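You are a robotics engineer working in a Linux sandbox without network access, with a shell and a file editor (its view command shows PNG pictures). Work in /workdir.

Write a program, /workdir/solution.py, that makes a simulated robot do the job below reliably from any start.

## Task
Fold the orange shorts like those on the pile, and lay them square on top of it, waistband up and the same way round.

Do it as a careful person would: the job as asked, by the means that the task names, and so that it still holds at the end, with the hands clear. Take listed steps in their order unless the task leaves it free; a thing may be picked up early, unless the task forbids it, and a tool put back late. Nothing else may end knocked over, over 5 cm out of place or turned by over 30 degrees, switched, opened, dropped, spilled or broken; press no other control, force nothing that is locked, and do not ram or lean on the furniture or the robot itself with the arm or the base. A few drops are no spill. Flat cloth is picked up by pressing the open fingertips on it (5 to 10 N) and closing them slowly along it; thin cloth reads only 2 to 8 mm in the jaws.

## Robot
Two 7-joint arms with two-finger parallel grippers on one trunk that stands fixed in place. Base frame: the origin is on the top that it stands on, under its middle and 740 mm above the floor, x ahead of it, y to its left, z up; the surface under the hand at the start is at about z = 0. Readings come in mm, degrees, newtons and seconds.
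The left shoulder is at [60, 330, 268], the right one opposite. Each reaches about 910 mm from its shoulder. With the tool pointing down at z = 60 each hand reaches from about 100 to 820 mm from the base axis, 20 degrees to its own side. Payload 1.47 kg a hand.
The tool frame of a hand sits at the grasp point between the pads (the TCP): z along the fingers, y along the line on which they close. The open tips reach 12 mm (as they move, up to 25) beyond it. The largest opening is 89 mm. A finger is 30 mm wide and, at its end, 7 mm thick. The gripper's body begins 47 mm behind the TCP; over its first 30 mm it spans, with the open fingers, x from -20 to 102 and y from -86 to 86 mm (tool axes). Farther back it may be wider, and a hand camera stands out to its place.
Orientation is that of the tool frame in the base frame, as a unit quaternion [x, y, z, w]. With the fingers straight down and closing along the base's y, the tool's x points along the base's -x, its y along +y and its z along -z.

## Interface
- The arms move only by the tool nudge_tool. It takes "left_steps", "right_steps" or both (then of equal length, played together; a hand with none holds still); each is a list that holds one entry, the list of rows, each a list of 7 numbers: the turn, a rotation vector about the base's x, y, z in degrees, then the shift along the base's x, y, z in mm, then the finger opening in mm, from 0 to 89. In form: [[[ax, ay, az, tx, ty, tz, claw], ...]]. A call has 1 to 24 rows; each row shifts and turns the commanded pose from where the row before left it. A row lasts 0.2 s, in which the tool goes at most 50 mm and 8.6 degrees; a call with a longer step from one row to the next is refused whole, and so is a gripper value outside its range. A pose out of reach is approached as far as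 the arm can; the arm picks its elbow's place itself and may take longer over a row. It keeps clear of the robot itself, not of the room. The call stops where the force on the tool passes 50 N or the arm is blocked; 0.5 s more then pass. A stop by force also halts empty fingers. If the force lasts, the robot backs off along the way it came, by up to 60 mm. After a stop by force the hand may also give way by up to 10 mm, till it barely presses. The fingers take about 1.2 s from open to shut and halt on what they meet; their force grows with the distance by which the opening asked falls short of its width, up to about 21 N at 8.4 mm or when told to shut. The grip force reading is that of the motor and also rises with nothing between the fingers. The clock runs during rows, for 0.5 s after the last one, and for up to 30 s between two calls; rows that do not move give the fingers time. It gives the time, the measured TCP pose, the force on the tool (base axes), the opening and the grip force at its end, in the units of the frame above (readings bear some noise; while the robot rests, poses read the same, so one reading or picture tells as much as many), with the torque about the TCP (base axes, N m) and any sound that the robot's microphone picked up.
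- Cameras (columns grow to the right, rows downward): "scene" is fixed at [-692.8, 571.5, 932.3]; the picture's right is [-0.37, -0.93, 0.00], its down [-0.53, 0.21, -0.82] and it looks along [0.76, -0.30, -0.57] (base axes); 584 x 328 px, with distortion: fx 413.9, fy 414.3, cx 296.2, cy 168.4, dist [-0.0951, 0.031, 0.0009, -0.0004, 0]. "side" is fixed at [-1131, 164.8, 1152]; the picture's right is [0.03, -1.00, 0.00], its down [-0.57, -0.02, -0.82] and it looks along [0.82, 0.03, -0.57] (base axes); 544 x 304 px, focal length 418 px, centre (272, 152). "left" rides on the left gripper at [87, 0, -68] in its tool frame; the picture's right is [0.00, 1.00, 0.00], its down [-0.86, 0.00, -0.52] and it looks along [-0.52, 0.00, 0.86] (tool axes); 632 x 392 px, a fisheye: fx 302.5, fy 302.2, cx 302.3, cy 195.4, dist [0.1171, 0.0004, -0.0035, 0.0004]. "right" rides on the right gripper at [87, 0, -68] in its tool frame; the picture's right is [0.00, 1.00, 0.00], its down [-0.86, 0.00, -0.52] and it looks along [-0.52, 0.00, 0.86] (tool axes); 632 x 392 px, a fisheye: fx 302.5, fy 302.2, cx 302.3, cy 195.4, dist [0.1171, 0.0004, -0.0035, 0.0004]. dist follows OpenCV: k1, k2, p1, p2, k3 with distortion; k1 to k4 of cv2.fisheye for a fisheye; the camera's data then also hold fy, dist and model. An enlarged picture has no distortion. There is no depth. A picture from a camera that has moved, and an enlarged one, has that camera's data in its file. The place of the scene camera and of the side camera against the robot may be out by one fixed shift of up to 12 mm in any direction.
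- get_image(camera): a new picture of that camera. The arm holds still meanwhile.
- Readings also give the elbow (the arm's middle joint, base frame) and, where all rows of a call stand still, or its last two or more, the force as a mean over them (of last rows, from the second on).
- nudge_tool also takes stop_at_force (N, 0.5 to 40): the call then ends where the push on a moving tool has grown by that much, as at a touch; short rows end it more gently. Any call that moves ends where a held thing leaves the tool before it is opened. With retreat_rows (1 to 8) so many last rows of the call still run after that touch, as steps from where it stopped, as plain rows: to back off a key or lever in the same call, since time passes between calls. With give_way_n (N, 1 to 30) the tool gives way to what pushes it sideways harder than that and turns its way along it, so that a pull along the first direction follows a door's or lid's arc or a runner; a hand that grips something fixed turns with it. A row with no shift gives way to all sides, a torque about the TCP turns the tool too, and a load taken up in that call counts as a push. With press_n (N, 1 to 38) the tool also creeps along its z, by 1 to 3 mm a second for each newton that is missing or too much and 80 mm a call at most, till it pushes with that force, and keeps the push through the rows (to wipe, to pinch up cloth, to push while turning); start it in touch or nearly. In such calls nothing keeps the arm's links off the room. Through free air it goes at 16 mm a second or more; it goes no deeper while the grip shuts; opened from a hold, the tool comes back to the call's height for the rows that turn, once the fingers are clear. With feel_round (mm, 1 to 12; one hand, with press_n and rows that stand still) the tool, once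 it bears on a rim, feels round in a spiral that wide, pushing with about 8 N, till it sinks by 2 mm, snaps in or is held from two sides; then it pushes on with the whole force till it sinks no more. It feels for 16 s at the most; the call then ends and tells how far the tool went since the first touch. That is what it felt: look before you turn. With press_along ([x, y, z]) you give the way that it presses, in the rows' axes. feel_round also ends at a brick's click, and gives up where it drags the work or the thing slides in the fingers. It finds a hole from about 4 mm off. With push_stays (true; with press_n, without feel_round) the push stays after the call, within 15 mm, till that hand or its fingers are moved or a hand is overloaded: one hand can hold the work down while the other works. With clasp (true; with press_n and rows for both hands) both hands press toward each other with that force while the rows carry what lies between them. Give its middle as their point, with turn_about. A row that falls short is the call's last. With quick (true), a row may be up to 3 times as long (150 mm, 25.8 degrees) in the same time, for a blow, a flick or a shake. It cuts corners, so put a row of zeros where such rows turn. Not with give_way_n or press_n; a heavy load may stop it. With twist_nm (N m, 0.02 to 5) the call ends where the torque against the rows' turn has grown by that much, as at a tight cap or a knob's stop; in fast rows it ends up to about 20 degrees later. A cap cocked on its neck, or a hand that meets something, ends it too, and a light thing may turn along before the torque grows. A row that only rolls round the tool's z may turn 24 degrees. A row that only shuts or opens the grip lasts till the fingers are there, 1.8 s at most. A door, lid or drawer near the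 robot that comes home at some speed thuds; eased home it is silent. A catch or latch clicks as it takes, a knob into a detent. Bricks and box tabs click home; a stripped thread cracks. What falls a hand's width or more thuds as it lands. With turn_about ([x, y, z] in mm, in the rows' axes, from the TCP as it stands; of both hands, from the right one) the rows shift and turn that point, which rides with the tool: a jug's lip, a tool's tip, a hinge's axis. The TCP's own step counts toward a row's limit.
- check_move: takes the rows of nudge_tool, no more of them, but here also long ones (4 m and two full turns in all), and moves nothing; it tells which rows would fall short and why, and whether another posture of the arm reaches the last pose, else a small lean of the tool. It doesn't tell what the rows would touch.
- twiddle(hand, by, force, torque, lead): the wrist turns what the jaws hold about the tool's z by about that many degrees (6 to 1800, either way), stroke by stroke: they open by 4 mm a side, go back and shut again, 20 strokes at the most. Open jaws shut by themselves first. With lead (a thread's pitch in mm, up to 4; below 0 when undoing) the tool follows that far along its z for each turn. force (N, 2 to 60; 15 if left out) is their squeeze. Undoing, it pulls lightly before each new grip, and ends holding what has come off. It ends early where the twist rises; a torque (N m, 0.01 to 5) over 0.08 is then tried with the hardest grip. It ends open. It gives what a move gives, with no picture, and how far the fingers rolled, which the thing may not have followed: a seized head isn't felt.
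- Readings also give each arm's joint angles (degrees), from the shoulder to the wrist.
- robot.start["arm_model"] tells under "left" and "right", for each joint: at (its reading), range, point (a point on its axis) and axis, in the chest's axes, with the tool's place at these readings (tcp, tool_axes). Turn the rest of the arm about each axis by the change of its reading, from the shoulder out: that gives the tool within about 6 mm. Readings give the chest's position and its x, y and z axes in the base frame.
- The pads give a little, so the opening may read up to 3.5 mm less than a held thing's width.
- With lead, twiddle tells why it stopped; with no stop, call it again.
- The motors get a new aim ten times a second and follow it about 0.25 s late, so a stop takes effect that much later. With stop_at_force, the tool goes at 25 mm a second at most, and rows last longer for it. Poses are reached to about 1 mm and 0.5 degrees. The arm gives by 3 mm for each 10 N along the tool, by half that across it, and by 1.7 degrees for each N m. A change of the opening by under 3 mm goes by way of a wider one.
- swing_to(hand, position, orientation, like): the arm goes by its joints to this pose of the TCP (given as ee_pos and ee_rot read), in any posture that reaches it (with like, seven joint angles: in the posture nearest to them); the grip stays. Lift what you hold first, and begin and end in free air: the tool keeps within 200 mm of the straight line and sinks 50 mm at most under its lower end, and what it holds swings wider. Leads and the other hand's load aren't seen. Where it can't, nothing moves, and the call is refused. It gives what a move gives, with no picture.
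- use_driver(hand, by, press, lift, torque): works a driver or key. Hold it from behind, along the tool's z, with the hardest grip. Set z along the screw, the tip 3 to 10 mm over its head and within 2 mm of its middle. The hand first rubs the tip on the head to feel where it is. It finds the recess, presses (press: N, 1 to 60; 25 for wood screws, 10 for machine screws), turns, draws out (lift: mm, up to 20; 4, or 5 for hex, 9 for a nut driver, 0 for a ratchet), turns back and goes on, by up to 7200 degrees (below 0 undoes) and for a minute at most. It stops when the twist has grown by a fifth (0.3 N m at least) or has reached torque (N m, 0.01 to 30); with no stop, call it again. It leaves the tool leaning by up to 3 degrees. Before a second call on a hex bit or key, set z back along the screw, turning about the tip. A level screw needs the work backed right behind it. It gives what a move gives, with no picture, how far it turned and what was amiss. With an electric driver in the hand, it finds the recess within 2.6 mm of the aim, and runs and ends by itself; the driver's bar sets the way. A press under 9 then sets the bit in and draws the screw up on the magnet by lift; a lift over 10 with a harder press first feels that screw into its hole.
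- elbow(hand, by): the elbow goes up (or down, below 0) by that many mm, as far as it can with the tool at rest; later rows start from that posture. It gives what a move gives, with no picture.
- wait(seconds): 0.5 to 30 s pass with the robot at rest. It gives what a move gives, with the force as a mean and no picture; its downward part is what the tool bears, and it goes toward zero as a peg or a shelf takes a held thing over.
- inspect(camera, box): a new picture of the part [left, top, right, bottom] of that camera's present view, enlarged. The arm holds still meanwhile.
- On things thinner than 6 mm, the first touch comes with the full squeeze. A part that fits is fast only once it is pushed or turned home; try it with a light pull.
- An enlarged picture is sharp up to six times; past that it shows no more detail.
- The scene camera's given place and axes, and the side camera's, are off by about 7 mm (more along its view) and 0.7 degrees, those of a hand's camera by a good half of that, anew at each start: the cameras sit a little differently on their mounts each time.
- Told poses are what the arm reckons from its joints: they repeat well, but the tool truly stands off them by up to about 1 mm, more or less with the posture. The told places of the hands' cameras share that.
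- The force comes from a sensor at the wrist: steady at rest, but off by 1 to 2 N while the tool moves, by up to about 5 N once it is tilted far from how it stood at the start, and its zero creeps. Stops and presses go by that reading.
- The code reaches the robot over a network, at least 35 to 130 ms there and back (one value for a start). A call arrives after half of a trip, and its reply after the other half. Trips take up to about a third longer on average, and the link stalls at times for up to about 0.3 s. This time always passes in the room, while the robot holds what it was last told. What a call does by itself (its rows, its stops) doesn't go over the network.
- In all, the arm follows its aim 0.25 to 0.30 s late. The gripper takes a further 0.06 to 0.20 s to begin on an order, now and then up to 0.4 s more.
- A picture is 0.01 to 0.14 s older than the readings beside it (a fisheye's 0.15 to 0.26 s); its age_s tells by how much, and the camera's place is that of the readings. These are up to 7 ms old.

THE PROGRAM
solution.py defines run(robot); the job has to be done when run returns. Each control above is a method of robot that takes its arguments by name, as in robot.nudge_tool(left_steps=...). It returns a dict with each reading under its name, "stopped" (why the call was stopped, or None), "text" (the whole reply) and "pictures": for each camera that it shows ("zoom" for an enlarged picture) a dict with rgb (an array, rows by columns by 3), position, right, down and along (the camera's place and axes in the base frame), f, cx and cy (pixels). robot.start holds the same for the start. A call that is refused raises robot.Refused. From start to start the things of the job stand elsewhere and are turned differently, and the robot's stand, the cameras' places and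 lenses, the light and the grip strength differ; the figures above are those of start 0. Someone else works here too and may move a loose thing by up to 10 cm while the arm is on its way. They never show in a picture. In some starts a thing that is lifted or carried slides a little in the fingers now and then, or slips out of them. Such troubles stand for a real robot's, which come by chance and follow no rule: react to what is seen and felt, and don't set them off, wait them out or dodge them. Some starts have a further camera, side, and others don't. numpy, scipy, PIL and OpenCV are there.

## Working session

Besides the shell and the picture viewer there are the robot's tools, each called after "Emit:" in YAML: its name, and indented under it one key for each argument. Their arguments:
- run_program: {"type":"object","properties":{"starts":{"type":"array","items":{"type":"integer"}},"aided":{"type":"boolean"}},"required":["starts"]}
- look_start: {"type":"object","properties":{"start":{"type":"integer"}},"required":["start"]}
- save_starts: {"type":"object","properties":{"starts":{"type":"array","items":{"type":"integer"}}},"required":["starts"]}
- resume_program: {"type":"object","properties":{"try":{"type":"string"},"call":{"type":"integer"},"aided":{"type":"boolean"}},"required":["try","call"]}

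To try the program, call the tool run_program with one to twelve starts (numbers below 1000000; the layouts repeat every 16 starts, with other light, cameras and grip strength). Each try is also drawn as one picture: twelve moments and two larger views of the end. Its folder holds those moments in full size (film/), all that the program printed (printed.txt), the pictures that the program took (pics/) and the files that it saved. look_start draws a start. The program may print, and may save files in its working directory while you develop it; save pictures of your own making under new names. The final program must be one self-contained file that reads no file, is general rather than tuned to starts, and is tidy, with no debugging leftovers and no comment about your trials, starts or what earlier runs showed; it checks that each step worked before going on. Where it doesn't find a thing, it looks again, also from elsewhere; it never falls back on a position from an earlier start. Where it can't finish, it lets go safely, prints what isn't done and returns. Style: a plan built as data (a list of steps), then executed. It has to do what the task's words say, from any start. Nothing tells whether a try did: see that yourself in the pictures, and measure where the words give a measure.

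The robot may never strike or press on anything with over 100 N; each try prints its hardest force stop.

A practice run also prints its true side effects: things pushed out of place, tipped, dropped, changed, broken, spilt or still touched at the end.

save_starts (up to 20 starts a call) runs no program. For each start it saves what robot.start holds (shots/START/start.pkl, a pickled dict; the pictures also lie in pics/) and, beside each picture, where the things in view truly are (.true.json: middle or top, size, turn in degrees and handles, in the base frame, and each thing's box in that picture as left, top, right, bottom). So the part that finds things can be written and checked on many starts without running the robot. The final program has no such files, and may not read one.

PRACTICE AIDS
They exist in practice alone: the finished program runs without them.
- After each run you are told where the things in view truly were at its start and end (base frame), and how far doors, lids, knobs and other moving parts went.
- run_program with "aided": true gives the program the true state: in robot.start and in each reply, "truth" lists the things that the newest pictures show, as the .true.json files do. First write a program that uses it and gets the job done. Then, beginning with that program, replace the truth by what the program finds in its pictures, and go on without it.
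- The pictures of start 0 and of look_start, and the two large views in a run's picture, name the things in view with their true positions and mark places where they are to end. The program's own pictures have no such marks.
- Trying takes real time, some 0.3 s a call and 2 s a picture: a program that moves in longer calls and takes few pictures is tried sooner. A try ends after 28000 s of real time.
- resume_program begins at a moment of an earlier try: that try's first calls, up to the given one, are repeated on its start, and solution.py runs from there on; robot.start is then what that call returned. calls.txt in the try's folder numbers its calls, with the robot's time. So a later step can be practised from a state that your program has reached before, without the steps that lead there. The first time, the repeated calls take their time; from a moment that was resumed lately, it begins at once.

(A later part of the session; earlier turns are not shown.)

```bash
cd /workdir; sed -n 1,520p dev/core.py
```

```text
"""Fold the orange shorts like those on the pile and lay them square on top of it.

Lengths are in mm and angles in degrees, in the robot's base frame.
"""
from dataclasses import dataclass, replace
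from functools import cached_property
from itertools import product

import cv2
import numpy as np
from scipy import ndimage
from scipy.optimize import minimize
from scipy.spatial.transform import Rotation

HANDS = ('left', 'right')
SIDE = {'left': 1, 'right': -1}
OTHER = {'left': 'right', 'right': 'left'}
SHOULDER = {'left': np.array([60., 330.]), 'right': np.array([60., -330.])}
POSTS = [*SHOULDER.values(), np.zeros(2)]   # the arms' columns and the mast between them
REACH = (215, 690)                          # of a hand that points down, from its shoulder
FAR = 680                                   # no part of a hand goes farther ahead
TIP = np.array([0, 0, 25.])                 # the closed fingertips in the tool frame
PILE_VIEW = 370                             # a camera's height over what it measures
SLANTS = (0, -15, 15, -30, 30)              # how far a pinch of a corner may be askew
EMPTY = 1.4                                 # jaws that read less hold nothing

# The shorts lie flat with the middle of the waist here and the legs ahead: both hands reach all of them.
WAIST = np.array([235., -65.])
MIDDLE = WAIST + [165, 0]

BAND = 30                                   # the waistband's width

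# Outlines as (distance from the waist edge, distance from the centre seam).
HALF = np.array([(0, 0), (0, 130), (30, 130), (60, 146), (100, 165), (140, 178), (190, 188),
                 (250, 200), (315, 205), (322, 42), (230, 24), (200, 8), (196, 0)], float)
FLAT = np.r_[HALF, HALF[-2:0:-1] * [1, -1]]
LEG_ON_LEG = np.r_[HALF[:10], [(196, 0)]]
FOLDED = np.array([(0, 0), (0, 130), (30, 130), (62, 147), (62, 200), (74, 212), (190, 192), (190, 0)], float)


class Trouble(Exception):
    """A step did not work out."""


# ---------------------------------------------------------------- plane geometry

def unit(angle):
    return np.array([np.cos(np.radians(angle)), np.sin(np.radians(angle))])


def angle_of(v):
    return np.degrees(np.arctan2(v[1], v[0]))


def wrap(angle, period=360):
    return (angle + period / 2) % period - period / 2


def length(v):
    return np.linalg.norm(v, axis=-1)


def direction(v):
    return v / length(v)


def left_of(v):
    return np.array([-v[1], v[0]])


def bearing(hand, xy):
    return angle_of(xy - SHOULDER[hand])


def nearer_hand(xy):
    return 'right' if xy[1] < 0 else 'left'


def reaches(hand, xy):
    return REACH[0] <= length(xy - SHOULDER[hand]) <= REACH[1] and xy[0] < FAR - 45


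def fit_line(points):
    """A point on, and the direction of, the line that most of the points lie on."""
    if len(points) < 10:
        raise Trouble('an edge of the cloth is not where it should be')
    keep = np.ones(len(points), bool)
    for _ in range(4):
        centre = points[keep].mean(0)
        along = np.linalg.svd(points[keep] - centre, full_matrices=False)[2][0]
        off = np.abs((points - centre) @ left_of(along))
        keep = off < max(1.0, 2 * np.median(off))
    return centre, along


@dataclass
class Frame:
    """Garment axes: origin at the waist end of the centre seam, u down the seam, v across it."""
    origin: np.ndarray
    u: np.ndarray
    side: int = 1

    @property
    def v(self):
        return self.side * left_of(self.u)

    def place(self, uv):
        return self.origin + np.asarray(uv, float) @ np.array([self.u, self.v])

    def local(self, xy):
        return (xy - self.origin) @ np.array([self.u, self.v]).T


# ---------------------------------------------------------------- seeing

def project(picture, points):
    """Pixels at which a picture shows these points."""
    p = points - np.asarray(picture['position'])
    x, y, z = (p @ np.asarray(picture[axis]) for axis in ('right', 'down', 'along'))
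    if picture.get('model') == 'fisheye':
        r = np.hypot(x, y) + 1e-9
        t = np.arctan2(r, z)
        scale = np.where(t < 1.4, t * np.polyval([*picture['dist'][3::-1], 1], t * t) / r, 1e3)
    else:
        scale = 1 / np.maximum(z, 1e-3)
    return np.stack([picture['cx'] + picture['f'] * x * scale,
                     picture['cy'] + picture.get('fy', picture['f']) * y * scale], -1)


def is_orange(rgb):
    r, g, b = np.moveaxis(cv2.GaussianBlur(rgb.astype(np.float32), (0, 0), 1.0), -1, 0)
    return (r - g > 0.16 * (r + g) + 3) & (r - b > 0.3 * (r + b))


class Map:
    """A picture redrawn as a square map of the level plane at height z."""

    def __init__(self, picture, centre, half, z, cell):
        self.corner, self.cell = np.asarray(centre) + half, cell
        n = int(2 * half / cell)
        xy = self.xy(np.stack(np.mgrid[:n, :n], -1))
        uv = project(picture, np.dstack([xy, np.full((n, n), z)])).astype(np.float32)
        self.rgb = cv2.remap(np.ascontiguousarray(picture['rgb']), uv[..., 0], uv[..., 1], cv2.INTER_CUBIC)
        self.seen = np.all((uv > 1) & (uv < np.array(picture['rgb'].shape[1::-1]) - 2), -1)

    def xy(self, cells):
        return self.corner - cells * self.cell

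    def fill(self, polygon):
        mask = np.zeros(self.seen.shape, np.uint8)
        cells = ((self.corner - polygon) / self.cell)[:, ::-1]
        return cv2.fillPoly(mask, [np.rint(cells * 8).astype(np.int32)], 1, shift=3) > 0

    def cloths(self, without=None):
        """The orange patches big enough to be a garment, the largest first."""
        mask = ndimage.binary_opening(is_orange(self.rgb), np.ones((3, 3)))
        if without is not None:
            mask &= ~self.fill(without)
        labels, _ = ndimage.label(mask)
        areas = np.bincount(labels.ravel()) * self.cell ** 2
        return [Cloth(self, ndimage.binary_fill_holes(labels == k))
                for k in np.argsort(-areas) if k and areas[k] > 9000]


class Cloth:
    """An orange patch on a map."""

    def __init__(self, chart, mask):
        self.map, self.mask = chart, mask
        self.points = chart.xy(np.argwhere(mask))
        self.centre = self.points.mean(0)
        contour = max(cv2.findContours(mask.astype(np.uint8), cv2.RETR_EXTERNAL, cv2.CHAIN_APPROX_NONE)[0], key=len)
        self.rim = chart.xy(contour[:, 0, ::-1])
        self.whole = not (ndimage.binary_dilation(mask, iterations=3) & ~chart.seen).any()

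    def inward(self, point):
        """The way from a point of the rim into the cloth."""
        return direction(self.points[length(self.points - point) < 55].mean(0) - point)

    def extreme(self, frame, way, at=None):
        """The point that lies farthest along a way (frame axes), within a strip beside it if given."""
        way, uv = np.asarray(way, float), frame.local(self.rim)
        if at is not None:
            uv = uv[np.abs(uv @ np.abs(way[::-1]) - at) < 10]
            if not len(uv):
                raise Trouble('an edge of the cloth is not where it should be')
            return np.abs(way[::-1]) * at + way * np.percentile(uv @ way, 85)
        return uv[np.argmax(uv @ way)]

    def fit(self, outline, sides=(1,)):
        """The frame in which an outline covers the patch best, and their overlap (0 to 1)."""
        n, cell = 240, 3.0
        patch = np.zeros((n, n), np.float32)
        cells = np.clip(np.rint((self.points - self.centre) / cell + n / 2).astype(int), 0, n - 1)
        np.add.at(patch, (cells[:, 1], cells[:, 0]), (self.map.cell / cell) ** 2)
        patch = np.minimum(cv2.blur(patch, (2, 2), anchor=(0, 0)) + cv2.blur(patch, (2, 2)), 2) / 2
        moments = cv2.moments(outline.astype(np.float32))
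        centroid = np.array([moments['m10'], moments['m01']]) / moments['m00']

        def frame(x, side):
            f = Frame(self.centre + x[:2], unit(x[2]), side)
            return replace(f, origin=f.place(-centroid))

        def misfit(x, side):
            corners = ((frame(x, side).place(outline) - self.centre) / cell + n / 2) * 16
            drawn = cv2.fillPoly(np.zeros((n, n), np.uint8), [np.rint(corners).astype(np.int32)], 255, cv2.LINE_AA, 4) / 255
            return -np.minimum(drawn, patch).sum() / np.maximum(drawn, patch).sum()

        guesses = sorted(((np.array([0., 0., a]), s) for a in range(0, 360, 10) for s in sides), key=lambda g: misfit(*g))
        fits = [(minimize(misfit, x, (s,), 'Nelder-Mead', options=dict(
            initial_simplex=x + np.r_[np.zeros((1, 3)), np.diag([12, 12, 6])], xatol=0.3, fatol=1e-3)), s)
            for x, s in guesses[:4]]
        best, side = min(fits, key=lambda f: f[0].fun)
        return frame(best.x, side), -best.fun

    def gap(self, outline):
        """How far the patch and an outline (base frame) differ: the width of the widest part that only one covers."""
        differ = self.mask ^ self.map.fill(outline)
        return 2 * ndimage.distance_transform_edt(differ).max() * self.map.cell

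    def lines_along_rim(self):
        """Points of dark lines that run a waistband's width inside the rim.

        Each row: the cell, the heading toward the rim, and how clearly two finer lines show on that side.
        """
        grey = np.log(self.map.rgb[..., :2].astype(np.float32) @ np.float32([0.7, 0.3]) + 3)
        inside = ndimage.binary_erosion(self.mask, iterations=2).astype(np.uint8)
        n = len(grey)
        wide = int(1.42 * n)
        hits = []
        for angle in range(0, 180, 10):
            turn = cv2.getRotationMatrix2D((n / 2, n / 2), angle, 1) + [0, 0, (wide - n) / 2]
            back = cv2.invertAffineTransform(turn)
            within = cv2.warpAffine(inside, turn, (wide, wide)) > 0
            dark = ndimage.gaussian_filter(cv2.warpAffine(grey, turn, (wide, wide), flags=cv2.INTER_CUBIC), (1.3, 4), order=(2, 0))
            crests = within & (dark > 0.012) & (dark == ndimage.maximum_filter1d(dark, 17, 0))
            for sign in (1, -1):
                r, c = np.nonzero(crests & np.roll(within, -sign * 20, 0) & ~np.roll(within, -sign * 50, 0))
                second, between, third, beyond = (dark[(r + sign * d) % wide, c] for d in (7, 11, 16, 20))
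                cells = np.clip(np.rint(np.c_[c, r] @ back[:, :2].T + back[:, 2]), 0, n - 1)[:, ::-1]
                hits.append(np.c_[cells, np.full(len(r), 180 * (sign > 0) - angle),
                                  second - between, third - between, third - beyond])
        return np.concatenate(hits)

    @cached_property
    def waistband(self):
        """The longest seam that shows along the rim, if it is long enough to be the waistband's."""
        hits = self.lines_along_rim()
        cells = hits[:, :2].astype(int)
        bands = []
        for heading in range(0, 360, 20):
            near = np.abs(wrap(hits[:, 2] - heading)) <= 25
            drawn = np.zeros(self.mask.shape, np.uint8)
            drawn[tuple(cells[near].T)] = 1
            tips = (tuple(int(x) for x in np.rint(8 + s * unit(heading + 90)[::-1])) for s in (7, -7))
            labels = cv2.connectedComponents(cv2.dilate(drawn, cv2.line(np.zeros((17, 17), np.uint8), *tips, 1, 2)))[1]
            label_of = labels[tuple(cells.T)] * near
            for label in set(label_of) - {0}:
                seam = self.map.xy(cells[label_of == label])
                ends = seam[np.argsort(seam @ unit(heading + 90))[[0, -1]]]
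                span = length(ends[1] - ends[0])
                if span > 200 or span > 150 and np.median(hits[label_of == label, 3:], 0).min() > 0.003:
                    bands.append(Band(seam, ends, left_of(direction(ends[1] - ends[0])), span))
        return max(bands, key=lambda band: band.span, default=None)


@dataclass
class Band:
    """The seam under the waistband: its points, its ends, the way down the legs and its length."""
    seam: np.ndarray
    ends: np.ndarray
    down: np.ndarray
    span: float

    def edge_points(self, inset):
        """Two points of the waist's edge, so far in from its ends."""
        across = direction(self.ends[1] - self.ends[0])
        places = (self.ends[0] + inset * across, self.ends[1] - inset * across)
        return [np.median(self.seam[np.argsort(np.abs((self.seam - p) @ across))[:40]], 0) - BAND * self.down for p in places]


# ---------------------------------------------------------------- moving

@dataclass(frozen=True)
class Pose:
    """Where the fingertips are, the heading of the hand's camera side, the fingers' lean and opening."""
    xy: np.ndarray
    z: float
    yaw: float
    lean: np.ndarray = (0., 0.)
    grip: float = 0.

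    def but(self, **changes):
        return replace(self, **changes)

    @property
    def rotation(self):
        return (Rotation.from_rotvec([self.lean[1], -self.lean[0], 0], degrees=True)
                * Rotation.from_euler('yz', [180, self.yaw + 180], degrees=True))

    @property
    def tcp(self):
        return np.r_[self.xy, self.z] - self.rotation.apply(TIP)


def rows_between(hand, a, b, count):
    """Rows from pose a to pose b; the wrist turns the way that stays within its range."""
    ends = [np.r_[p.xy, p.z, bearing(hand, p.xy) + wrap(p.yaw - bearing(hand, p.xy)), p.lean] for p in (a, b)]
    poses = [Pose(x[:2], x[2], x[3], x[4:]) for x in np.linspace(*ends, count + 1)]
    return [[*(q.rotation * p.rotation.inv()).as_rotvec(degrees=True), *(q.tcp - p.tcp), b.grip]
            for p, q in zip(poses, poses[1:])]


def awkwardness(grips):
    """How hard on the wrists, and how near to things, hands are. grips: hand -> (place, yaw)."""
    cameras = {h: xy + 100 * unit(yaw) for h, (xy, yaw) in grips.items()}
    total = 0
    for hand, (xy, yaw) in grips.items():
        camera = cameras[hand]
        total += (wrap(yaw - bearing(hand, xy)) / 130) ** 12 + (max(camera[0] + 30 - FAR, 0) / 6) ** 2
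        total += sum(20 * (length(camera - post) < 115) for post in POSTS)
        if len(grips) == 2:
            total += sum(50 * (length(camera - part) < 95) for part in (cameras[OTHER[hand]], grips[OTHER[hand]][0]))
    return total


def choose_yaws(grips, slants=(0,)):
    """For each hand, the yaws that close the jaws along its grip's directions with the least awkwardness.

    grips: hand -> list of (place, direction as an angle) that the hand goes through.
    slants: by how much the first direction may be missed.
    """
    def yaws(choice):
        return {h: [way + turn + slant * (i == 0) for i, (_, way) in enumerate(grips[h])] for h, (turn, slant) in zip(grips, choice)}

    def cost(choice):
        stages = zip(*([(xy, yaw) for (xy, _), yaw in zip(grips[h], ys)] for h, ys in yaws(choice).items()))
        return sum(awkwardness(dict(zip(grips, stage))) for stage in stages) + sum((slant / 15) ** 2 for _, slant in choice)

    return yaws(min(product(product((90, -90), slants), repeat=len(grips)), key=cost))


def closing_way(yaw, inward):
    """The direction along which jaws at that yaw close, taken into the cloth."""
    way = unit(yaw + 90)
    return way * np.sign(way @ inward)


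class Arms:
    """Both arms: moves that are checked, and the pinch."""

    def __init__(self, robot):
        self.robot, self.reading = robot, robot.start
        self.grip = {h: float(np.clip(self.width(h), 0, 89)) for h in HANDS}
        self.holding = set()

    def width(self, hand):
        return self.reading[hand + '_grip_width']

    def now(self, hand):
        rotation = Rotation.from_quat(self.reading[hand + '_ee_rot'])
        tip = self.reading[hand + '_ee_pos'] + rotation.apply(TIP)
        fingers = rotation.apply([0, 0, 1])
        lean = unit(angle_of(fingers)) * np.degrees(np.arccos(np.clip(-fingers[2], -1, 1)))
        upright = Rotation.from_rotvec([-lean[1], lean[0], 0], degrees=True) * rotation
        return Pose(tip[:2], tip[2], angle_of(upright.apply([1, 0, 0])), lean, self.grip[hand])

    def play(self, rows, **options):
        """Play rows (hand -> list); tells why they stopped, if they did."""
        count = len(next(iter(rows.values())))
        for first in range(0, count, 24):
            part = {h: np.array(r[first:first + 24], float).tolist() for h, r in rows.items()}
            self.reading = self.robot.nudge_tool(**{h + '_steps': [r] for h, r in part.items()}, **options)
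            for hand, r in part.items():
                self.grip[hand] = r[-1][6]
                if self.grip[hand] > 0:
                    self.holding.discard(hand)
            lost = {h for h in self.holding if self.width(h) < EMPTY}
            if lost:
                self.holding -= lost
                raise Trouble('the cloth slipped out of the fingers')
            if self.reading['stopped']:
                return self.reading['stopped']

    def rows(self, path, step):
        poses = {h: self.now(h) for h in path[0]}
        rows = {h: [] for h in poses}
        for goal in path:
            count = 1
            while True:
                part = {h: rows_between(h, poses[h], goal[h], count) for h in poses}
                every = np.concatenate(list(part.values()))
                excess = max(length(every[:, :3]).max() / 8, length(every[:, 3:6]).max() / step)
                if excess <= 1:
                    break
                count = int(np.ceil(count * excess))
            for hand in poses:
                rows[hand] += part[hand]
            poses = goal
        return rows

    def follow(self, path, step=40):
        """Go through a list of goals (hand -> Pose) and make sure of arriving."""
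        for goals in (path, path[-1:]):
            stopped = self.play(self.rows(goals, step))
            if stopped:
                raise Trouble(f'a move was stopped: {stopped}')
            if all(length(self.now(h).tcp - p.tcp) < 10 for h, p in path[-1].items()):
                return
        raise Trouble('a hand did not get to its place')

    def feel(self, goal, force):
        """Go slowly to a goal (hand -> Pose); tells whether a touch ended the move before it."""
        return bool(self.play(self.rows([goal], 10), stop_at_force=force))

    def swing(self, hand, pose):
        """Take an empty hand through free air to a pose, in the arm's plain elbow-up posture."""
        ahead = bearing(hand, pose.xy)
        like = [-SIDE[hand] * ahead, -20, 0, 120, 0, 80, SIDE[hand] * wrap(pose.yaw - ahead)]
        try:
            self.reading = self.robot.swing_to(hand=hand, position=pose.tcp.tolist(), like=[float(q) for q in like],
                                               orientation=pose.rotation.as_quat().tolist())
        except self.robot.Refused:
            self.follow([{hand: pose}])
        if length(self.now(hand).tcp - pose.tcp) > 10:
            raise Trouble('a hand did not get to its place')

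    def shake(self, way):
        beats = [(50, 30), (-100, -60), (100, 60), (-100, -60), (100, 60), (-100, -60), (50, 30), (0, 0), (0, 0)]
        rows = [[0, 0, 0, *(way * along), up, 0] for along, up in beats]
        if self.play({h: rows for h in self.holding}, quick=True):
            raise Trouble('the shake was stopped')

    def pinch(self, grips, depth, floor=0, spare=14):
        """Take hold of edges. grips: hand -> (point of the edge, way into the cloth, yaw, lean).

        One fingertip pins the cloth while the other sweeps the edge up to it, so that all layers come along.
        """
        opening = depth + spare
        inwards = {h: closing_way(yaw, inward) for h, (_, inward, yaw, _) in grips.items()}

        def over(hand, z):
            edge, _, yaw, lean = grips[hand]
            pose = Pose(edge + inwards[hand] * (depth - opening / 2), z, yaw, lean, opening)
            dip = np.abs(pose.rotation.as_matrix()[2, :2]) @ [12, opening / 2]
            return pose.but(z=z + dip)

        for hand in sorted(grips, key=lambda h: -self.now(h).z):
            pose = over(hand, 200)
            self.swing(hand, pose.but(xy=np.array([min(pose.xy[0], FAR - 170), pose.xy[1]])))
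        self.follow([{h: over(h, floor + 110) for h in grips}, {h: over(h, floor + 5) for h in grips}], step=35)
        count = int(np.ceil(opening / 8))
        travel = (opening - 4) / count
        rows = {h: [[0] * 6 + [opening]] * 2
                + [[0, 0, 0, *(inwards[h] * travel / 2), 0, opening - travel * (i + 1)] for i in range(count)]
                + [[0] * 7] for h in grips}
        self.play(rows, press_n=7, press_along=[0, 0, -1])
        if any(self.width(h) < EMPTY for h in grips):
            raise Trouble('the pinch caught no cloth')
        self.holding = set(grips)

    def let_go(self, away, stroke=15):
        """Open, and draw the fingers off the flaps that they held. away: hand -> way out of the cloth."""
        poses = {h: self.now(h).but(grip=32) for h in away}
        self.follow([{h: p.but(z=p.z + 4) for h, p in poses.items()},
                     {h: p.but(xy=p.xy + away[h] * stroke, z=p.z + 28) for h, p in poses.items()},
                     {h: p.but(xy=p.xy + away[h] * stroke / 2, z=p.z + 150, lean=p.lean / 3) for h, p in poses.items()}])

    def park(self, hand):
        rest = Pose(SHOULDER[hand] + [280, 0], 320, 0, grip=45)
        if length(self.now(hand).tcp - rest.tcp) > 15:
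            self.swing(hand, rest)


# ---------------------------------------------------------------- the job

class Job:
    def __init__(self, robot):
        self.robot, self.arms = robot, Arms(robot)
        self.mount = {}                             # the cameras' places in their tool frames
        for hand in HANDS:
            pose = self.arms.now(hand)
            self.mount[hand] = pose.rotation.inv().apply(robot.start['pictures'][hand]['position'] - pose.tcp)
        self.squint = {h: np.zeros(2) for h in HANDS}    # how far each camera's aim is off, in radians
        self.pile = self.pile_size = self.pile_top = None
        self.shorts = None                          # as last seen
        self.held = []                              # where they were held last

    # ---- looking

    def look(self, hand, at, height, yaw):
        """Put a hand's camera above a place and take a picture."""
        pose = Pose(np.zeros(2), 0, yaw, 20 * unit(yaw), 45)
        offset = pose.tcp + pose.rotation.apply(self.mount[hand])
        self.arms.swing(hand, pose.but(xy=at - offset[:2], z=height - offset[2]))
        return self.straighten(hand, self.robot.get_image(camera=hand)['pictures'][hand])

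    def straighten(self, hand, picture):
        yaw = self.arms.now(hand).yaw
        shift = self.squint[hand] @ np.array([unit(yaw), unit(yaw + 90)])
        turn = Rotation.from_rotvec([-shift[1], shift[0], 0])
        return {**picture, **{axis: turn.apply(picture[axis]) for axis in ('right', 'down', 'along')}}

    def close_up(self, hand, picture, cloth, z, without=None):
        """The same patch from an enlarged picture."""
        pixels = project(picture, np.c_[cloth.rim, np.full(len(cloth.rim), z)])
        size = np.array(picture['rgb'].shape[1::-1])
        box = np.r_[np.maximum(pixels.min(0) - 12, 0), np.minimum(pixels.max(0) + 12, size)]
        zoom = self.robot.inspect(camera=hand, box=[int(b) for b in box])['pictures']['zoom']
        low, high = cloth.rim.min(0), cloth.rim.max(0)
        found = Map(self.straighten(hand, zoom), (low + high) / 2, (high - low).max() / 2 + 30, z, 1.0).cloths(without)
        return found[0] if found else cloth

    def lookouts(self):
        yield 'right', MIDDLE - [15, 0], 620, 0
        yield 'right', np.array([230., 40.]), 520, 65
        yield 'right', np.array([330., -480.]), 560, -60
        yield 'left', np.array([380., 250.]), 560, 0
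        yield 'left', np.array([230., -40.]), 520, -65
```

```bash
cd /workdir; sed -n 520,940p dev/core.py
```

```text
    def see_shorts(self, near=None, height=620, z=6):
        """Look for the shorts, first where they should be, then all over the table."""
        without = self.pile.place(FOLDED * 1.15 - [14, 16]) if self.pile else None
        views = list(self.lookouts())
        if near is not None:
            views.insert(0, self.view_of(near, height))
        for view in views:
            for _ in range(3):
                hand, at = view[:2]
                self.arms.park(OTHER[hand])
                picture = self.look(*view)
                found = Map(picture, at, 480, z, 2.5).cloths(without)
                if not found:
                    break
                cloth = min(found, key=lambda c: length(c.centre - at))
                better = self.view_of(cloth.centre, min(view[2] + 60 * (not cloth.whole), 640))
                if cloth.whole and length(better[1] - at) < 110:
                    self.shorts = self.close_up(hand, picture, cloth, z, without)
                    return self.shorts
                view = better
        raise Trouble('the shorts are nowhere to be seen')

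    @staticmethod
    def view_of(xy, height):
        """Hand, place, height and yaw for a look at a place from above."""
        hand = 'right' if length(xy - SHOULDER['right']) < 600 else 'left'
        out = np.clip(length(xy - SHOULDER[hand]), 300, 520)
        at = SHOULDER[hand] + out * direction(xy - SHOULDER[hand])
        return hand, at - [15, 0], height, (0 if xy[0] > 300 else bearing(hand, xy))

    def see_pile(self, near, z, turn=101):
        """The pile from straight above, with the hand turned aside from the arm."""
        hand = nearer_hand(near)
        at = near + [25, 0]
        picture = self.look(hand, at, z + PILE_VIEW, bearing(hand, at) + SIDE[hand] * turn)
        found = Map(picture, near, 260, z, 2.0).cloths()
        if not found:
            raise Trouble('the pile is not where it was')
        return self.close_up(hand, picture, min(found, key=lambda c: length(c.centre - near)), z)

    # ---- steps

    def find_things(self):
        """Tell the pile from the loose shorts by its outline."""
        for hand in HANDS:
            self.arms.park(hand)
        self.arms.follow([{h: self.arms.now(h).but(grip=45) for h in HANDS}])
        patches = []
        for view in self.lookouts():
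            self.arms.park(OTHER[view[0]])
            for cloth in Map(self.look(*view), view[1], 480, 30, 2.5).cloths():
                if all(length(cloth.centre - c.centre) > 150 for c in patches):
                    patches.append(cloth)
            if len(patches) >= 2:
                break
        else:
            raise Trouble('the pile and the shorts are not both to be seen')
        for cloth in sorted(patches, key=lambda c: -c.fit(FOLDED, (1, -1))[1]):
            frame, overlap = self.see_pile(cloth.centre, 40).fit(FOLDED, (1, -1))
            if overlap > 0.87:
                self.pile = frame
                self.shorts = max((c for c in patches if c is not cloth), key=lambda c: len(c.points))
                return
        raise Trouble('no pile of folded shorts is to be seen')

    def open_out(self):
        """Hang the shorts by their far ends, again and again, till the waistband lies open."""
        cornered, spreads = False, 0
        for _ in range(9):
            cloth = self.see_shorts(self.shorts.centre if not self.held else MIDDLE, 620 if self.held else 520)
            if self.waist_grips(cloth, 150 if len(self.held) == 2 else 215):
                return
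            if len(self.held) == 2:
                across = left_of(direction(self.held[0] - self.held[1]))
                far = self.farthest(cloth, np.abs((cloth.rim - self.held[0]) @ across))
                kept = max(self.held, key=lambda p: length(p - far))
            elif self.held:
                kept = self.held[0]
                far = self.farthest(cloth, length(cloth.rim - kept))
            else:
                kept, far = None, self.farthest(cloth, cloth.rim @ direction(MIDDLE + [40, 0] - cloth.centre))
            ends = None
            if cornered and spreads < 2:
                beside = np.where(length(cloth.rim - kept) < 60, length(cloth.rim - far), -length(cloth.rim - kept))
                ends = self.share([far, self.farthest(cloth, beside)])
            if ends:
                spreads += 1
                self.spread(cloth, ends)
            else:
                cornered, spreads = bool(self.held), 0
                self.draw_out(cloth, far)
        raise Trouble('the shorts would not open out')

    @staticmethod
    def farthest(cloth, score):
        """The point of the rim with the best score that a hand can reach."""
        for point in cloth.rim[np.argsort(-score)]:
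            inside = point + 15 * direction(cloth.centre - point)
            if any(reaches(h, inside) for h in HANDS) and all(length(point - post) > 125 for post in POSTS):
                return point
        raise Trouble('the shorts are out of reach')

    @staticmethod
    def share(points, apart=150):
        """Deal two points out to the hands so that the arms do not cross; None if they can't be reached."""
        for left, right in sorted((points, points[::-1]), key=lambda p: p[1][1] - p[0][1]):
            crossed = bearing('right', right) > bearing('right', left) - 8 and bearing('left', left) < bearing('left', right) + 8
            if reaches('left', left) and reaches('right', right) and not crossed and length(left - right) > apart:
                return {'left': left, 'right': right}

    def draw_out(self, cloth, edge):
        """Lift the shorts by one point and trail them out on the table: their far end is then a corner."""
        inward = cloth.inward(edge)
        hand = 'right' if reaches('right', edge + 15 * inward) else 'left'
        self.arms.park(OTHER[hand])
        yaw = choose_yaws({hand: [(edge, angle_of(inward))]}, SLANTS)[hand][0]
        self.arms.pinch({hand: (edge, inward, yaw, 5 * inward)}, 32)
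        self.trail(hand)

    def trail(self, hand):
        start, end = MIDDLE + [-70, 125], MIDDLE + ([80, -295] if hand == 'right' else [60, -130])
        way, pose = direction(end - start), self.arms.now(hand)
        yaw = min((angle_of(way) + turn for turn in (90, -90)), key=lambda a: abs(wrap(a - bearing(hand, end))))
        hung = Pose(start, 470, yaw, 25 * unit(bearing(hand, start)))
        lifted = pose.but(xy=pose.xy + 0.25 * (start - pose.xy), z=max(pose.z, 330), lean=hung.lean / 2)
        self.arms.follow([{hand: lifted}, {hand: hung}], step=45)
        self.arms.shake(way)
        self.arms.follow([{hand: hung.but(z=430)}, {hand: Pose(end, 12, yaw)}])
        self.arms.let_go({hand: way})
        self.held = [end + 30 * way]

    def take_up(self, edges, inwards, spare, span, closing, place):
        """Pinch two points, and hang the shorts across in front of the robot and shake them.

        closing: hand -> the direction in which its jaws are to close then. Gives the hands' poses.
        """
        line = wrap(90 - angle_of(edges['left'] - edges['right']))
        goals = {h: place + [0, SIDE[h] * span / 2] for h in HANDS}
        ways = {h: angle_of(inwards[h]) for h in HANDS}
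        ends = {h: ways[h] + line + wrap(closing[h] - ways[h] - line, 180) for h in HANDS}
        yaws = choose_yaws({h: [(edges[h] + 20 * inwards[h], ways[h]), (goals[h], ends[h]), (goals[h] - [90, 0], ends[h])]
                            for h in HANDS}, SLANTS)
        self.arms.pinch({h: (edges[h], inwards[h], yaws[h][0], 5 * inwards[h]) for h in HANDS}, 30, spare=spare)
        poses = {h: self.arms.now(h) for h in HANDS}
        apart = min(length(poses['left'].xy - poses['right'].xy), span)
        middle = (poses['left'].xy + poses['right'].xy) / 2
        path = [{h: Pose(middle + (place - middle) * part + SIDE[h] * apart / 2 * unit(90 - line * (1 - part)), z,
                         yaws[h][0] + (yaws[h][1] - yaws[h][0]) * part) for h in HANDS}
                for part, z in ((0.1, 130), (0.4, 280), (0.7, 360), (1, 390))]
        self.arms.follow(path, step=45)
        if apart < span - 15:
            self.arms.follow([path[-1]])
            if self.arms.feel({h: p.but(xy=goals[h]) for h, p in path[-1].items()}, 5):
                self.arms.follow([{h: self.arms.now(h).but(xy=self.arms.now(h).xy - [0, SIDE[h] * 15]) for h in HANDS}])
        self.arms.shake(unit(0))
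        return {h: self.arms.now(h) for h in HANDS}

    def spread(self, cloth, ends):
        """Hang the shorts between two corners and trail them out away from the robot."""
        poses = self.take_up(ends, {h: cloth.inward(p) for h, p in ends.items()}, 14, 360,
                             {h: -135 * SIDE[h] for h in HANDS}, WAIST + [95, 0])
        self.arms.follow([{h: p.but(xy=np.array([WAIST[0] + ahead, p.xy[1]]), z=z) for h, p in poses.items()}
                          for ahead, z in ((-20, 380), (-10, 320), (230, 65), (310, 10))])
        away = {h: unit(45 * SIDE[h]) for h in HANDS}
        self.held = [self.arms.now(h).xy + 28 * away[h] for h in HANDS]
        self.arms.let_go(away)

    def waist_grips(self, cloth, least):
        """Where the hands take the waistband (hand -> point), if that much of it lies open."""
        band = cloth.waistband
        return band and band.span > least and self.share(band.edge_points(22), 100)

    def hang_by_waist(self, cloth):
        """Shake the shorts out by the waist and trail them down flat, the legs ahead."""
        edges = self.waist_grips(cloth, 150)
        if not edges:
            raise Trouble('the waistband does not lie open')
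        self.held = []
        poses = self.take_up(edges, dict.fromkeys(HANDS, cloth.waistband.down), 22, length(edges['left'] - edges['right']),
                             dict.fromkeys(HANDS, 0), WAIST + [150, 0])
        self.arms.follow([{h: p.but(xy=np.array([WAIST[0] + ahead, p.xy[1]]), z=z, lean=np.array([lean, 0]))
                           for h, p in poses.items()}
                          for ahead, z, lean in ((330, 345, 25), (345, 285, 25), (190, 120, 15), (78, 25, 8), (30, 8, 5))], step=35)
        self.arms.let_go(dict.fromkeys(HANDS, unit(180)), stroke=22)

    def lay_flat(self):
        """Hang the shorts by the waist till they lie flat; a corner of it that is tucked in drops out when they hang by the hems."""
        cloth = self.shorts
        for attempt in range(5):
            self.hang_by_waist(cloth)
            cloth = self.see_shorts(MIDDLE)
            frame, overlap = cloth.fit(FLAT)
            tucked = cloth.extreme(frame, (0, 1), 25)[1] - cloth.extreme(frame, (0, -1), 25)[1] < 236
            if not tucked and overlap > 0.925 and cloth.gap(frame.place(FLAT)) < 26:
                return
            if tucked or attempt % 2:
                hems = self.share([frame.place(cloth.extreme(frame, (1, side))) for side in (1, -1)])
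                if overlap < 0.7 or not hems:
                    break
                self.spread(cloth, hems)
                cloth = self.see_shorts(MIDDLE)
        raise Trouble('the shorts would not lie flat')

    def turn_over(self, edges, inward, depth, travel, rise, land, lean_back):
        """Pinch an edge with both hands and carry it over in an arc. travel: hand -> how far the edge goes."""
        way = angle_of(inward)
        starts = {h: edges[h] + inward * depth for h in HANDS}
        shifts = {h: inward * (travel[h] - 2 * depth) for h in HANDS}
        yaws = choose_yaws({h: [(starts[h], way), (starts[h] + shifts[h], way)] for h in HANDS})
        close = length(edges['left'] - edges['right']) < 170
        apart = {h: 10 * close * direction(edges[OTHER[h]] - edges[h]) for h in HANDS}
        self.arms.pinch({h: (edges[h], inward, yaws[h][0], 5 * inward + apart[h]) for h in HANDS}, depth)
        path = []
        for angle in np.radians(np.arange(30, 181, 30)):
            part = (1 - np.cos(angle)) / 2
            path.append({h: Pose(starts[h] + shifts[h] * part, land + rise * np.sin(angle), yaws[h][0],
                                 (5 - (5 + lean_back) * part) * inward + apart[h]) for h in HANDS})
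        self.arms.follow(path, step=30)
        self.arms.let_go(dict.fromkeys(HANDS, inward), stroke=30)

    def fold_leg_on_leg(self):
        """Lay one half on the other, so that the packet is as the pile's once it is turned over."""
        cloth = self.shorts
        frame, overlap = cloth.fit(FLAT)
        frame = replace(frame, side=-self.pile.side)
        lifted = {at: cloth.extreme(frame, (0, -1), at) for at in (65, 280)}
        widths = {at: cloth.extreme(frame, (0, 1), at)[1] - uv[1] for at, uv in lifted.items()}
        edges = {h: frame.place(lifted[at]) for h, at in zip(HANDS, lifted)}
        if overlap < 0.91 or not all(reaches(h, edges[h]) and reaches(h, edges[h] + frame.v * widths[at]) for h, at in zip(HANDS, lifted)):
            raise Trouble('the shorts do not lie flat in front of the robot')
        self.turn_over(edges, frame.v, 30, dict(zip(HANDS, widths.values())), 0.42 * (widths[65] - 60), 12, 20)
        self.seam = frame

    def see_half(self):
        """The shorts lying leg on leg, and their frame."""
        cloth = self.see_shorts(self.seam.place((165, 95)), 500, 10)
        frame, overlap = cloth.fit(LEG_ON_LEG, (self.seam.side,))
        if overlap < 0.88 or cloth.gap(frame.place(LEG_ON_LEG)) > 28:
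            raise Trouble('the halves do not lie on each other')
        uv = frame.local(cloth.rim)
        point, along = fit_line(cloth.rim[(uv[:, 0] > 15) & (uv[:, 0] < 170) & (uv[:, 1] < 40)])
        frame = Frame(point, along * np.sign(along @ frame.u), frame.side)
        return cloth, replace(frame, origin=frame.place((cloth.extreme(frame, (-1, 0), 65)[0], 0)))

    def fold_legs_up(self):
        """Fold the legs up over the seat, to the depth of the pile."""
        cloth, frame = self.see_half()
        hems = [cloth.extreme(frame, (1, 0), at) for at in (72, 180)]
        hems.sort(key=lambda uv: -frame.place(uv)[1])
        travel = {h: 2 * (uv[0] - self.pile_size[0]) - 5 for h, uv in zip(HANDS, hems)}
        self.turn_over({h: frame.place(uv) for h, uv in zip(HANDS, hems)}, -frame.u, 30, travel, 70, 20, 10)
        self.seam = frame

    def feel_pile(self):
        """Touch the top of the pile for its height."""
        spot = self.pile.place((70, 110))
        hand = nearer_hand(spot)
        pose = Pose(spot, 200, bearing(hand, spot), -15 * unit(bearing(hand, spot)))
        self.arms.swing(hand, pose)
        self.arms.follow([{hand: pose.but(z=130)}])
        touched = self.arms.feel({hand: pose.but(z=10)}, 3)
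        top = self.arms.now(hand).z - 2
        self.arms.follow([{hand: pose.but(grip=45)}])
        if not touched:
            raise Trouble('the pile is not where it was')
        self.pile_top = top

    def aim_camera(self):
        """Two looks at the pile, with the hand turned round between them, show how far its camera's aim is off."""
        hand = nearer_hand(self.pile.origin)
        self.squint[hand] = np.zeros(2)
        places, axes = [], []
        for turn in (101, -101):
            self.measure_pile(turn)
            yaw = self.arms.now(hand).yaw
            places.append(self.pile.place((95, 70)))
            axes.append(np.array([unit(yaw), unit(yaw + 90)]).T)
        error = np.linalg.solve(axes[0] - axes[1], places[0] - places[1])
        if length(error) > 16:
            raise Trouble('the pile moved between two looks')
        self.squint[hand] = error / PILE_VIEW

    def measure_pile(self, turn=101):
        """The pile's place and size, from its three straight edges."""
        cloth = self.see_pile(self.pile.place((100, 90)), self.pile_top, turn)
        frame, overlap = cloth.fit(FOLDED, (self.pile.side,))
        if overlap < 0.88:
            raise Trouble('the pile is not clear to see')
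        uv = frame.local(cloth.rim)
        lines = [fit_line(cloth.rim[(uv[:, 0] > 15) & (uv[:, 0] < 170) & (uv[:, 1] < 30)]),
                 fit_line(cloth.rim[(uv[:, 0] < 25) & (uv[:, 1] > 15) & (uv[:, 1] < 115)]),
                 fit_line(cloth.rim[(uv[:, 0] > 165) & (uv[:, 1] > 15) & (uv[:, 1] < 170)])]
        turn = np.mean([wrap(angle_of(along) - angle_of(frame.u), 90) for _, along in lines])
        frame = replace(frame, u=unit(angle_of(frame.u) + turn))
        seam, waist, fold = (frame.local(point) for point, _ in lines)
        self.pile = replace(frame, origin=frame.place((waist[0], seam[1])))
        self.pile_size = np.array([fold[0] - waist[0], self.pile.local(cloth.rim)[:, 1].max()])

    def see_packet(self):
        """The folded shorts on the table: their frame, taken from the cross fold, and their size."""
        cloth = self.see_shorts(self.seam.place((100, 95)), 440, 15)
        frame, overlap = cloth.fit(FOLDED, (self.seam.side,))
        uv = frame.local(cloth.rim)
        lines = [fit_line(cloth.rim[(uv[:, 0] > 15) & (uv[:, 0] < 160) & (uv[:, 1] < 30)]),
                 fit_line(cloth.rim[(uv[:, 0] > 160) & (uv[:, 1] > 20) & (uv[:, 1] < 165)])]
        turn = np.mean([wrap(angle_of(along) - angle_of(frame.u), 90) for _, along in lines])
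        frame = replace(frame, u=unit(angle_of(frame.u) + turn))
        uv = frame.local(cloth.rim)
        low, high = uv.min(0), uv.max(0)
        size = high - low
        if overlap < 0.84 or np.any(np.abs(size - self.pile_size) > 20):
            raise Trouble('the folded shorts are not the shape of those on the pile')
        return cloth, replace(frame, origin=frame.place(low)), size

    def lay_on_pile(self):
        """Take the packet by its cross fold and trail it onto the pile, turned over so that the waistband is up."""
        cloth, frame, size = self.see_packet()
        hand = nearer_hand(self.pile.origin)
        depth, middle, pile = 36, 92, self.pile
        fold = cloth.extreme(frame, (1, 0), middle)
        edge = frame.place(fold)
        margin = (self.pile_size - size) / 2
        goal = np.array([margin[0] + fold[0] - depth, margin[1] + middle])
        way, end = angle_of(-frame.u), angle_of(pile.u)
        first, _, last = choose_yaws({hand: [(edge, way), (pile.place((0, goal[1])), end), (pile.place(goal), end)]})[hand]
        self.arms.park(OTHER[hand])
        self.arms.pinch({hand: (edge, -frame.u, first, -20 * frame.u)}, depth, spare=20)
        pose = self.arms.now(hand)
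        hang = size[0] - depth

        def over(along, up, lean):
            return {hand: Pose(pile.place((along, goal[1])), self.pile_top + up, last, -lean * pile.u)}

        high = self.pile_top + hang + 40
        ahead = SHOULDER[hand] + 300 * unit(bearing(hand, pose.xy) / 2 + bearing(hand, pile.place((-35, goal[1]))) / 2)
        self.arms.follow([{hand: pose.but(xy=pose.xy - 30 * frame.u, z=90, lean=-10 * frame.u)},
                          {hand: pose.but(xy=pose.xy - 110 * frame.u, z=high, lean=np.zeros(2))},
                          {hand: Pose(ahead, high, last)}, over(-35, hang + 40, 0)], step=30)
        self.arms.follow([over(-35, hang - 10, 0), over(50, 95, 15), over(goal[0] - 45, 50, 25), over(goal[0], 16, 30)], step=25)
        self.arms.let_go({hand: pile.u}, stroke=35)

    def check_pile(self):
        """Nothing may stick out from the pile."""
        cloth = self.see_pile(self.pile.place((100, 90)), self.pile_top + 10)
        uv = self.pile.local(cloth.rim)
        self.overhang = np.r_[-uv.min(0), uv.max(0) - self.pile_size]

    def clear(self):
        for hand in HANDS:
            self.arms.park(hand)

    def recover(self):
        """After trouble: lay down what is held, open the hands and lift them."""
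        arms = self.arms
        self.held = []
        if len(arms.holding) == 2:
            poses = {h: arms.now(h) for h in HANDS}
            arms.follow([{h: p.but(z=min(p.z, 70)) for h, p in poses.items()}])
            arms.holding.clear()
        for hand in HANDS:
            if hand not in arms.holding:
                pose = arms.now(hand).but(grip=45)
                arms.play(arms.rows([{hand: pose}, {hand: pose.but(z=max(pose.z, 180))}], 35))
        for hand in list(arms.holding):
            arms.park(OTHER[hand])
            self.trail(hand)


@dataclass(frozen=True)
class Step:
    name: str
    action: callable
    back_to: str = None     # the step to go on from after trouble; this one again if not given


PLAN = [
    Step('find the shorts and the pile', Job.find_things),
    Step("feel the pile's height", Job.feel_pile, 'find the shorts and the pile'),
    Step('check the camera', Job.aim_camera, 'find the shorts and the pile'),
    Step('open the shorts out', Job.open_out),
    Step('lay them flat', Job.lay_flat, 'open the shorts out'),
    Step('fold leg on leg', Job.fold_leg_on_leg, 'open the shorts out'),
    Step('fold the legs up', Job.fold_legs_up, 'open the shorts out'),
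    Step('measure the pile', Job.measure_pile),
    Step('lay them on the pile', Job.lay_on_pile, 'open the shorts out'),
    Step('check the pile', Job.check_pile),
    Step('take the hands away', Job.clear),
]
TROUBLES = 4


def run(robot):
    job = Job(robot)
    names = [step.name for step in PLAN]
    at = troubles = 0
    while at < len(PLAN):
        step = PLAN[at]
        try:
            step.action(job)
            at += 1
        except (Trouble, robot.Refused) as trouble:
            print(f'{step.name}: {trouble}')
            troubles += 1
            try:
                job.recover()
            except (Trouble, robot.Refused) as further:
                print(f'while letting go: {further}')
            if troubles >= TROUBLES:
                print('Not done: ' + '; '.join(names[at:]))
                return
            at = names.index(step.back_to or step.name)
    print('The shorts lie folded on the pile.')
```

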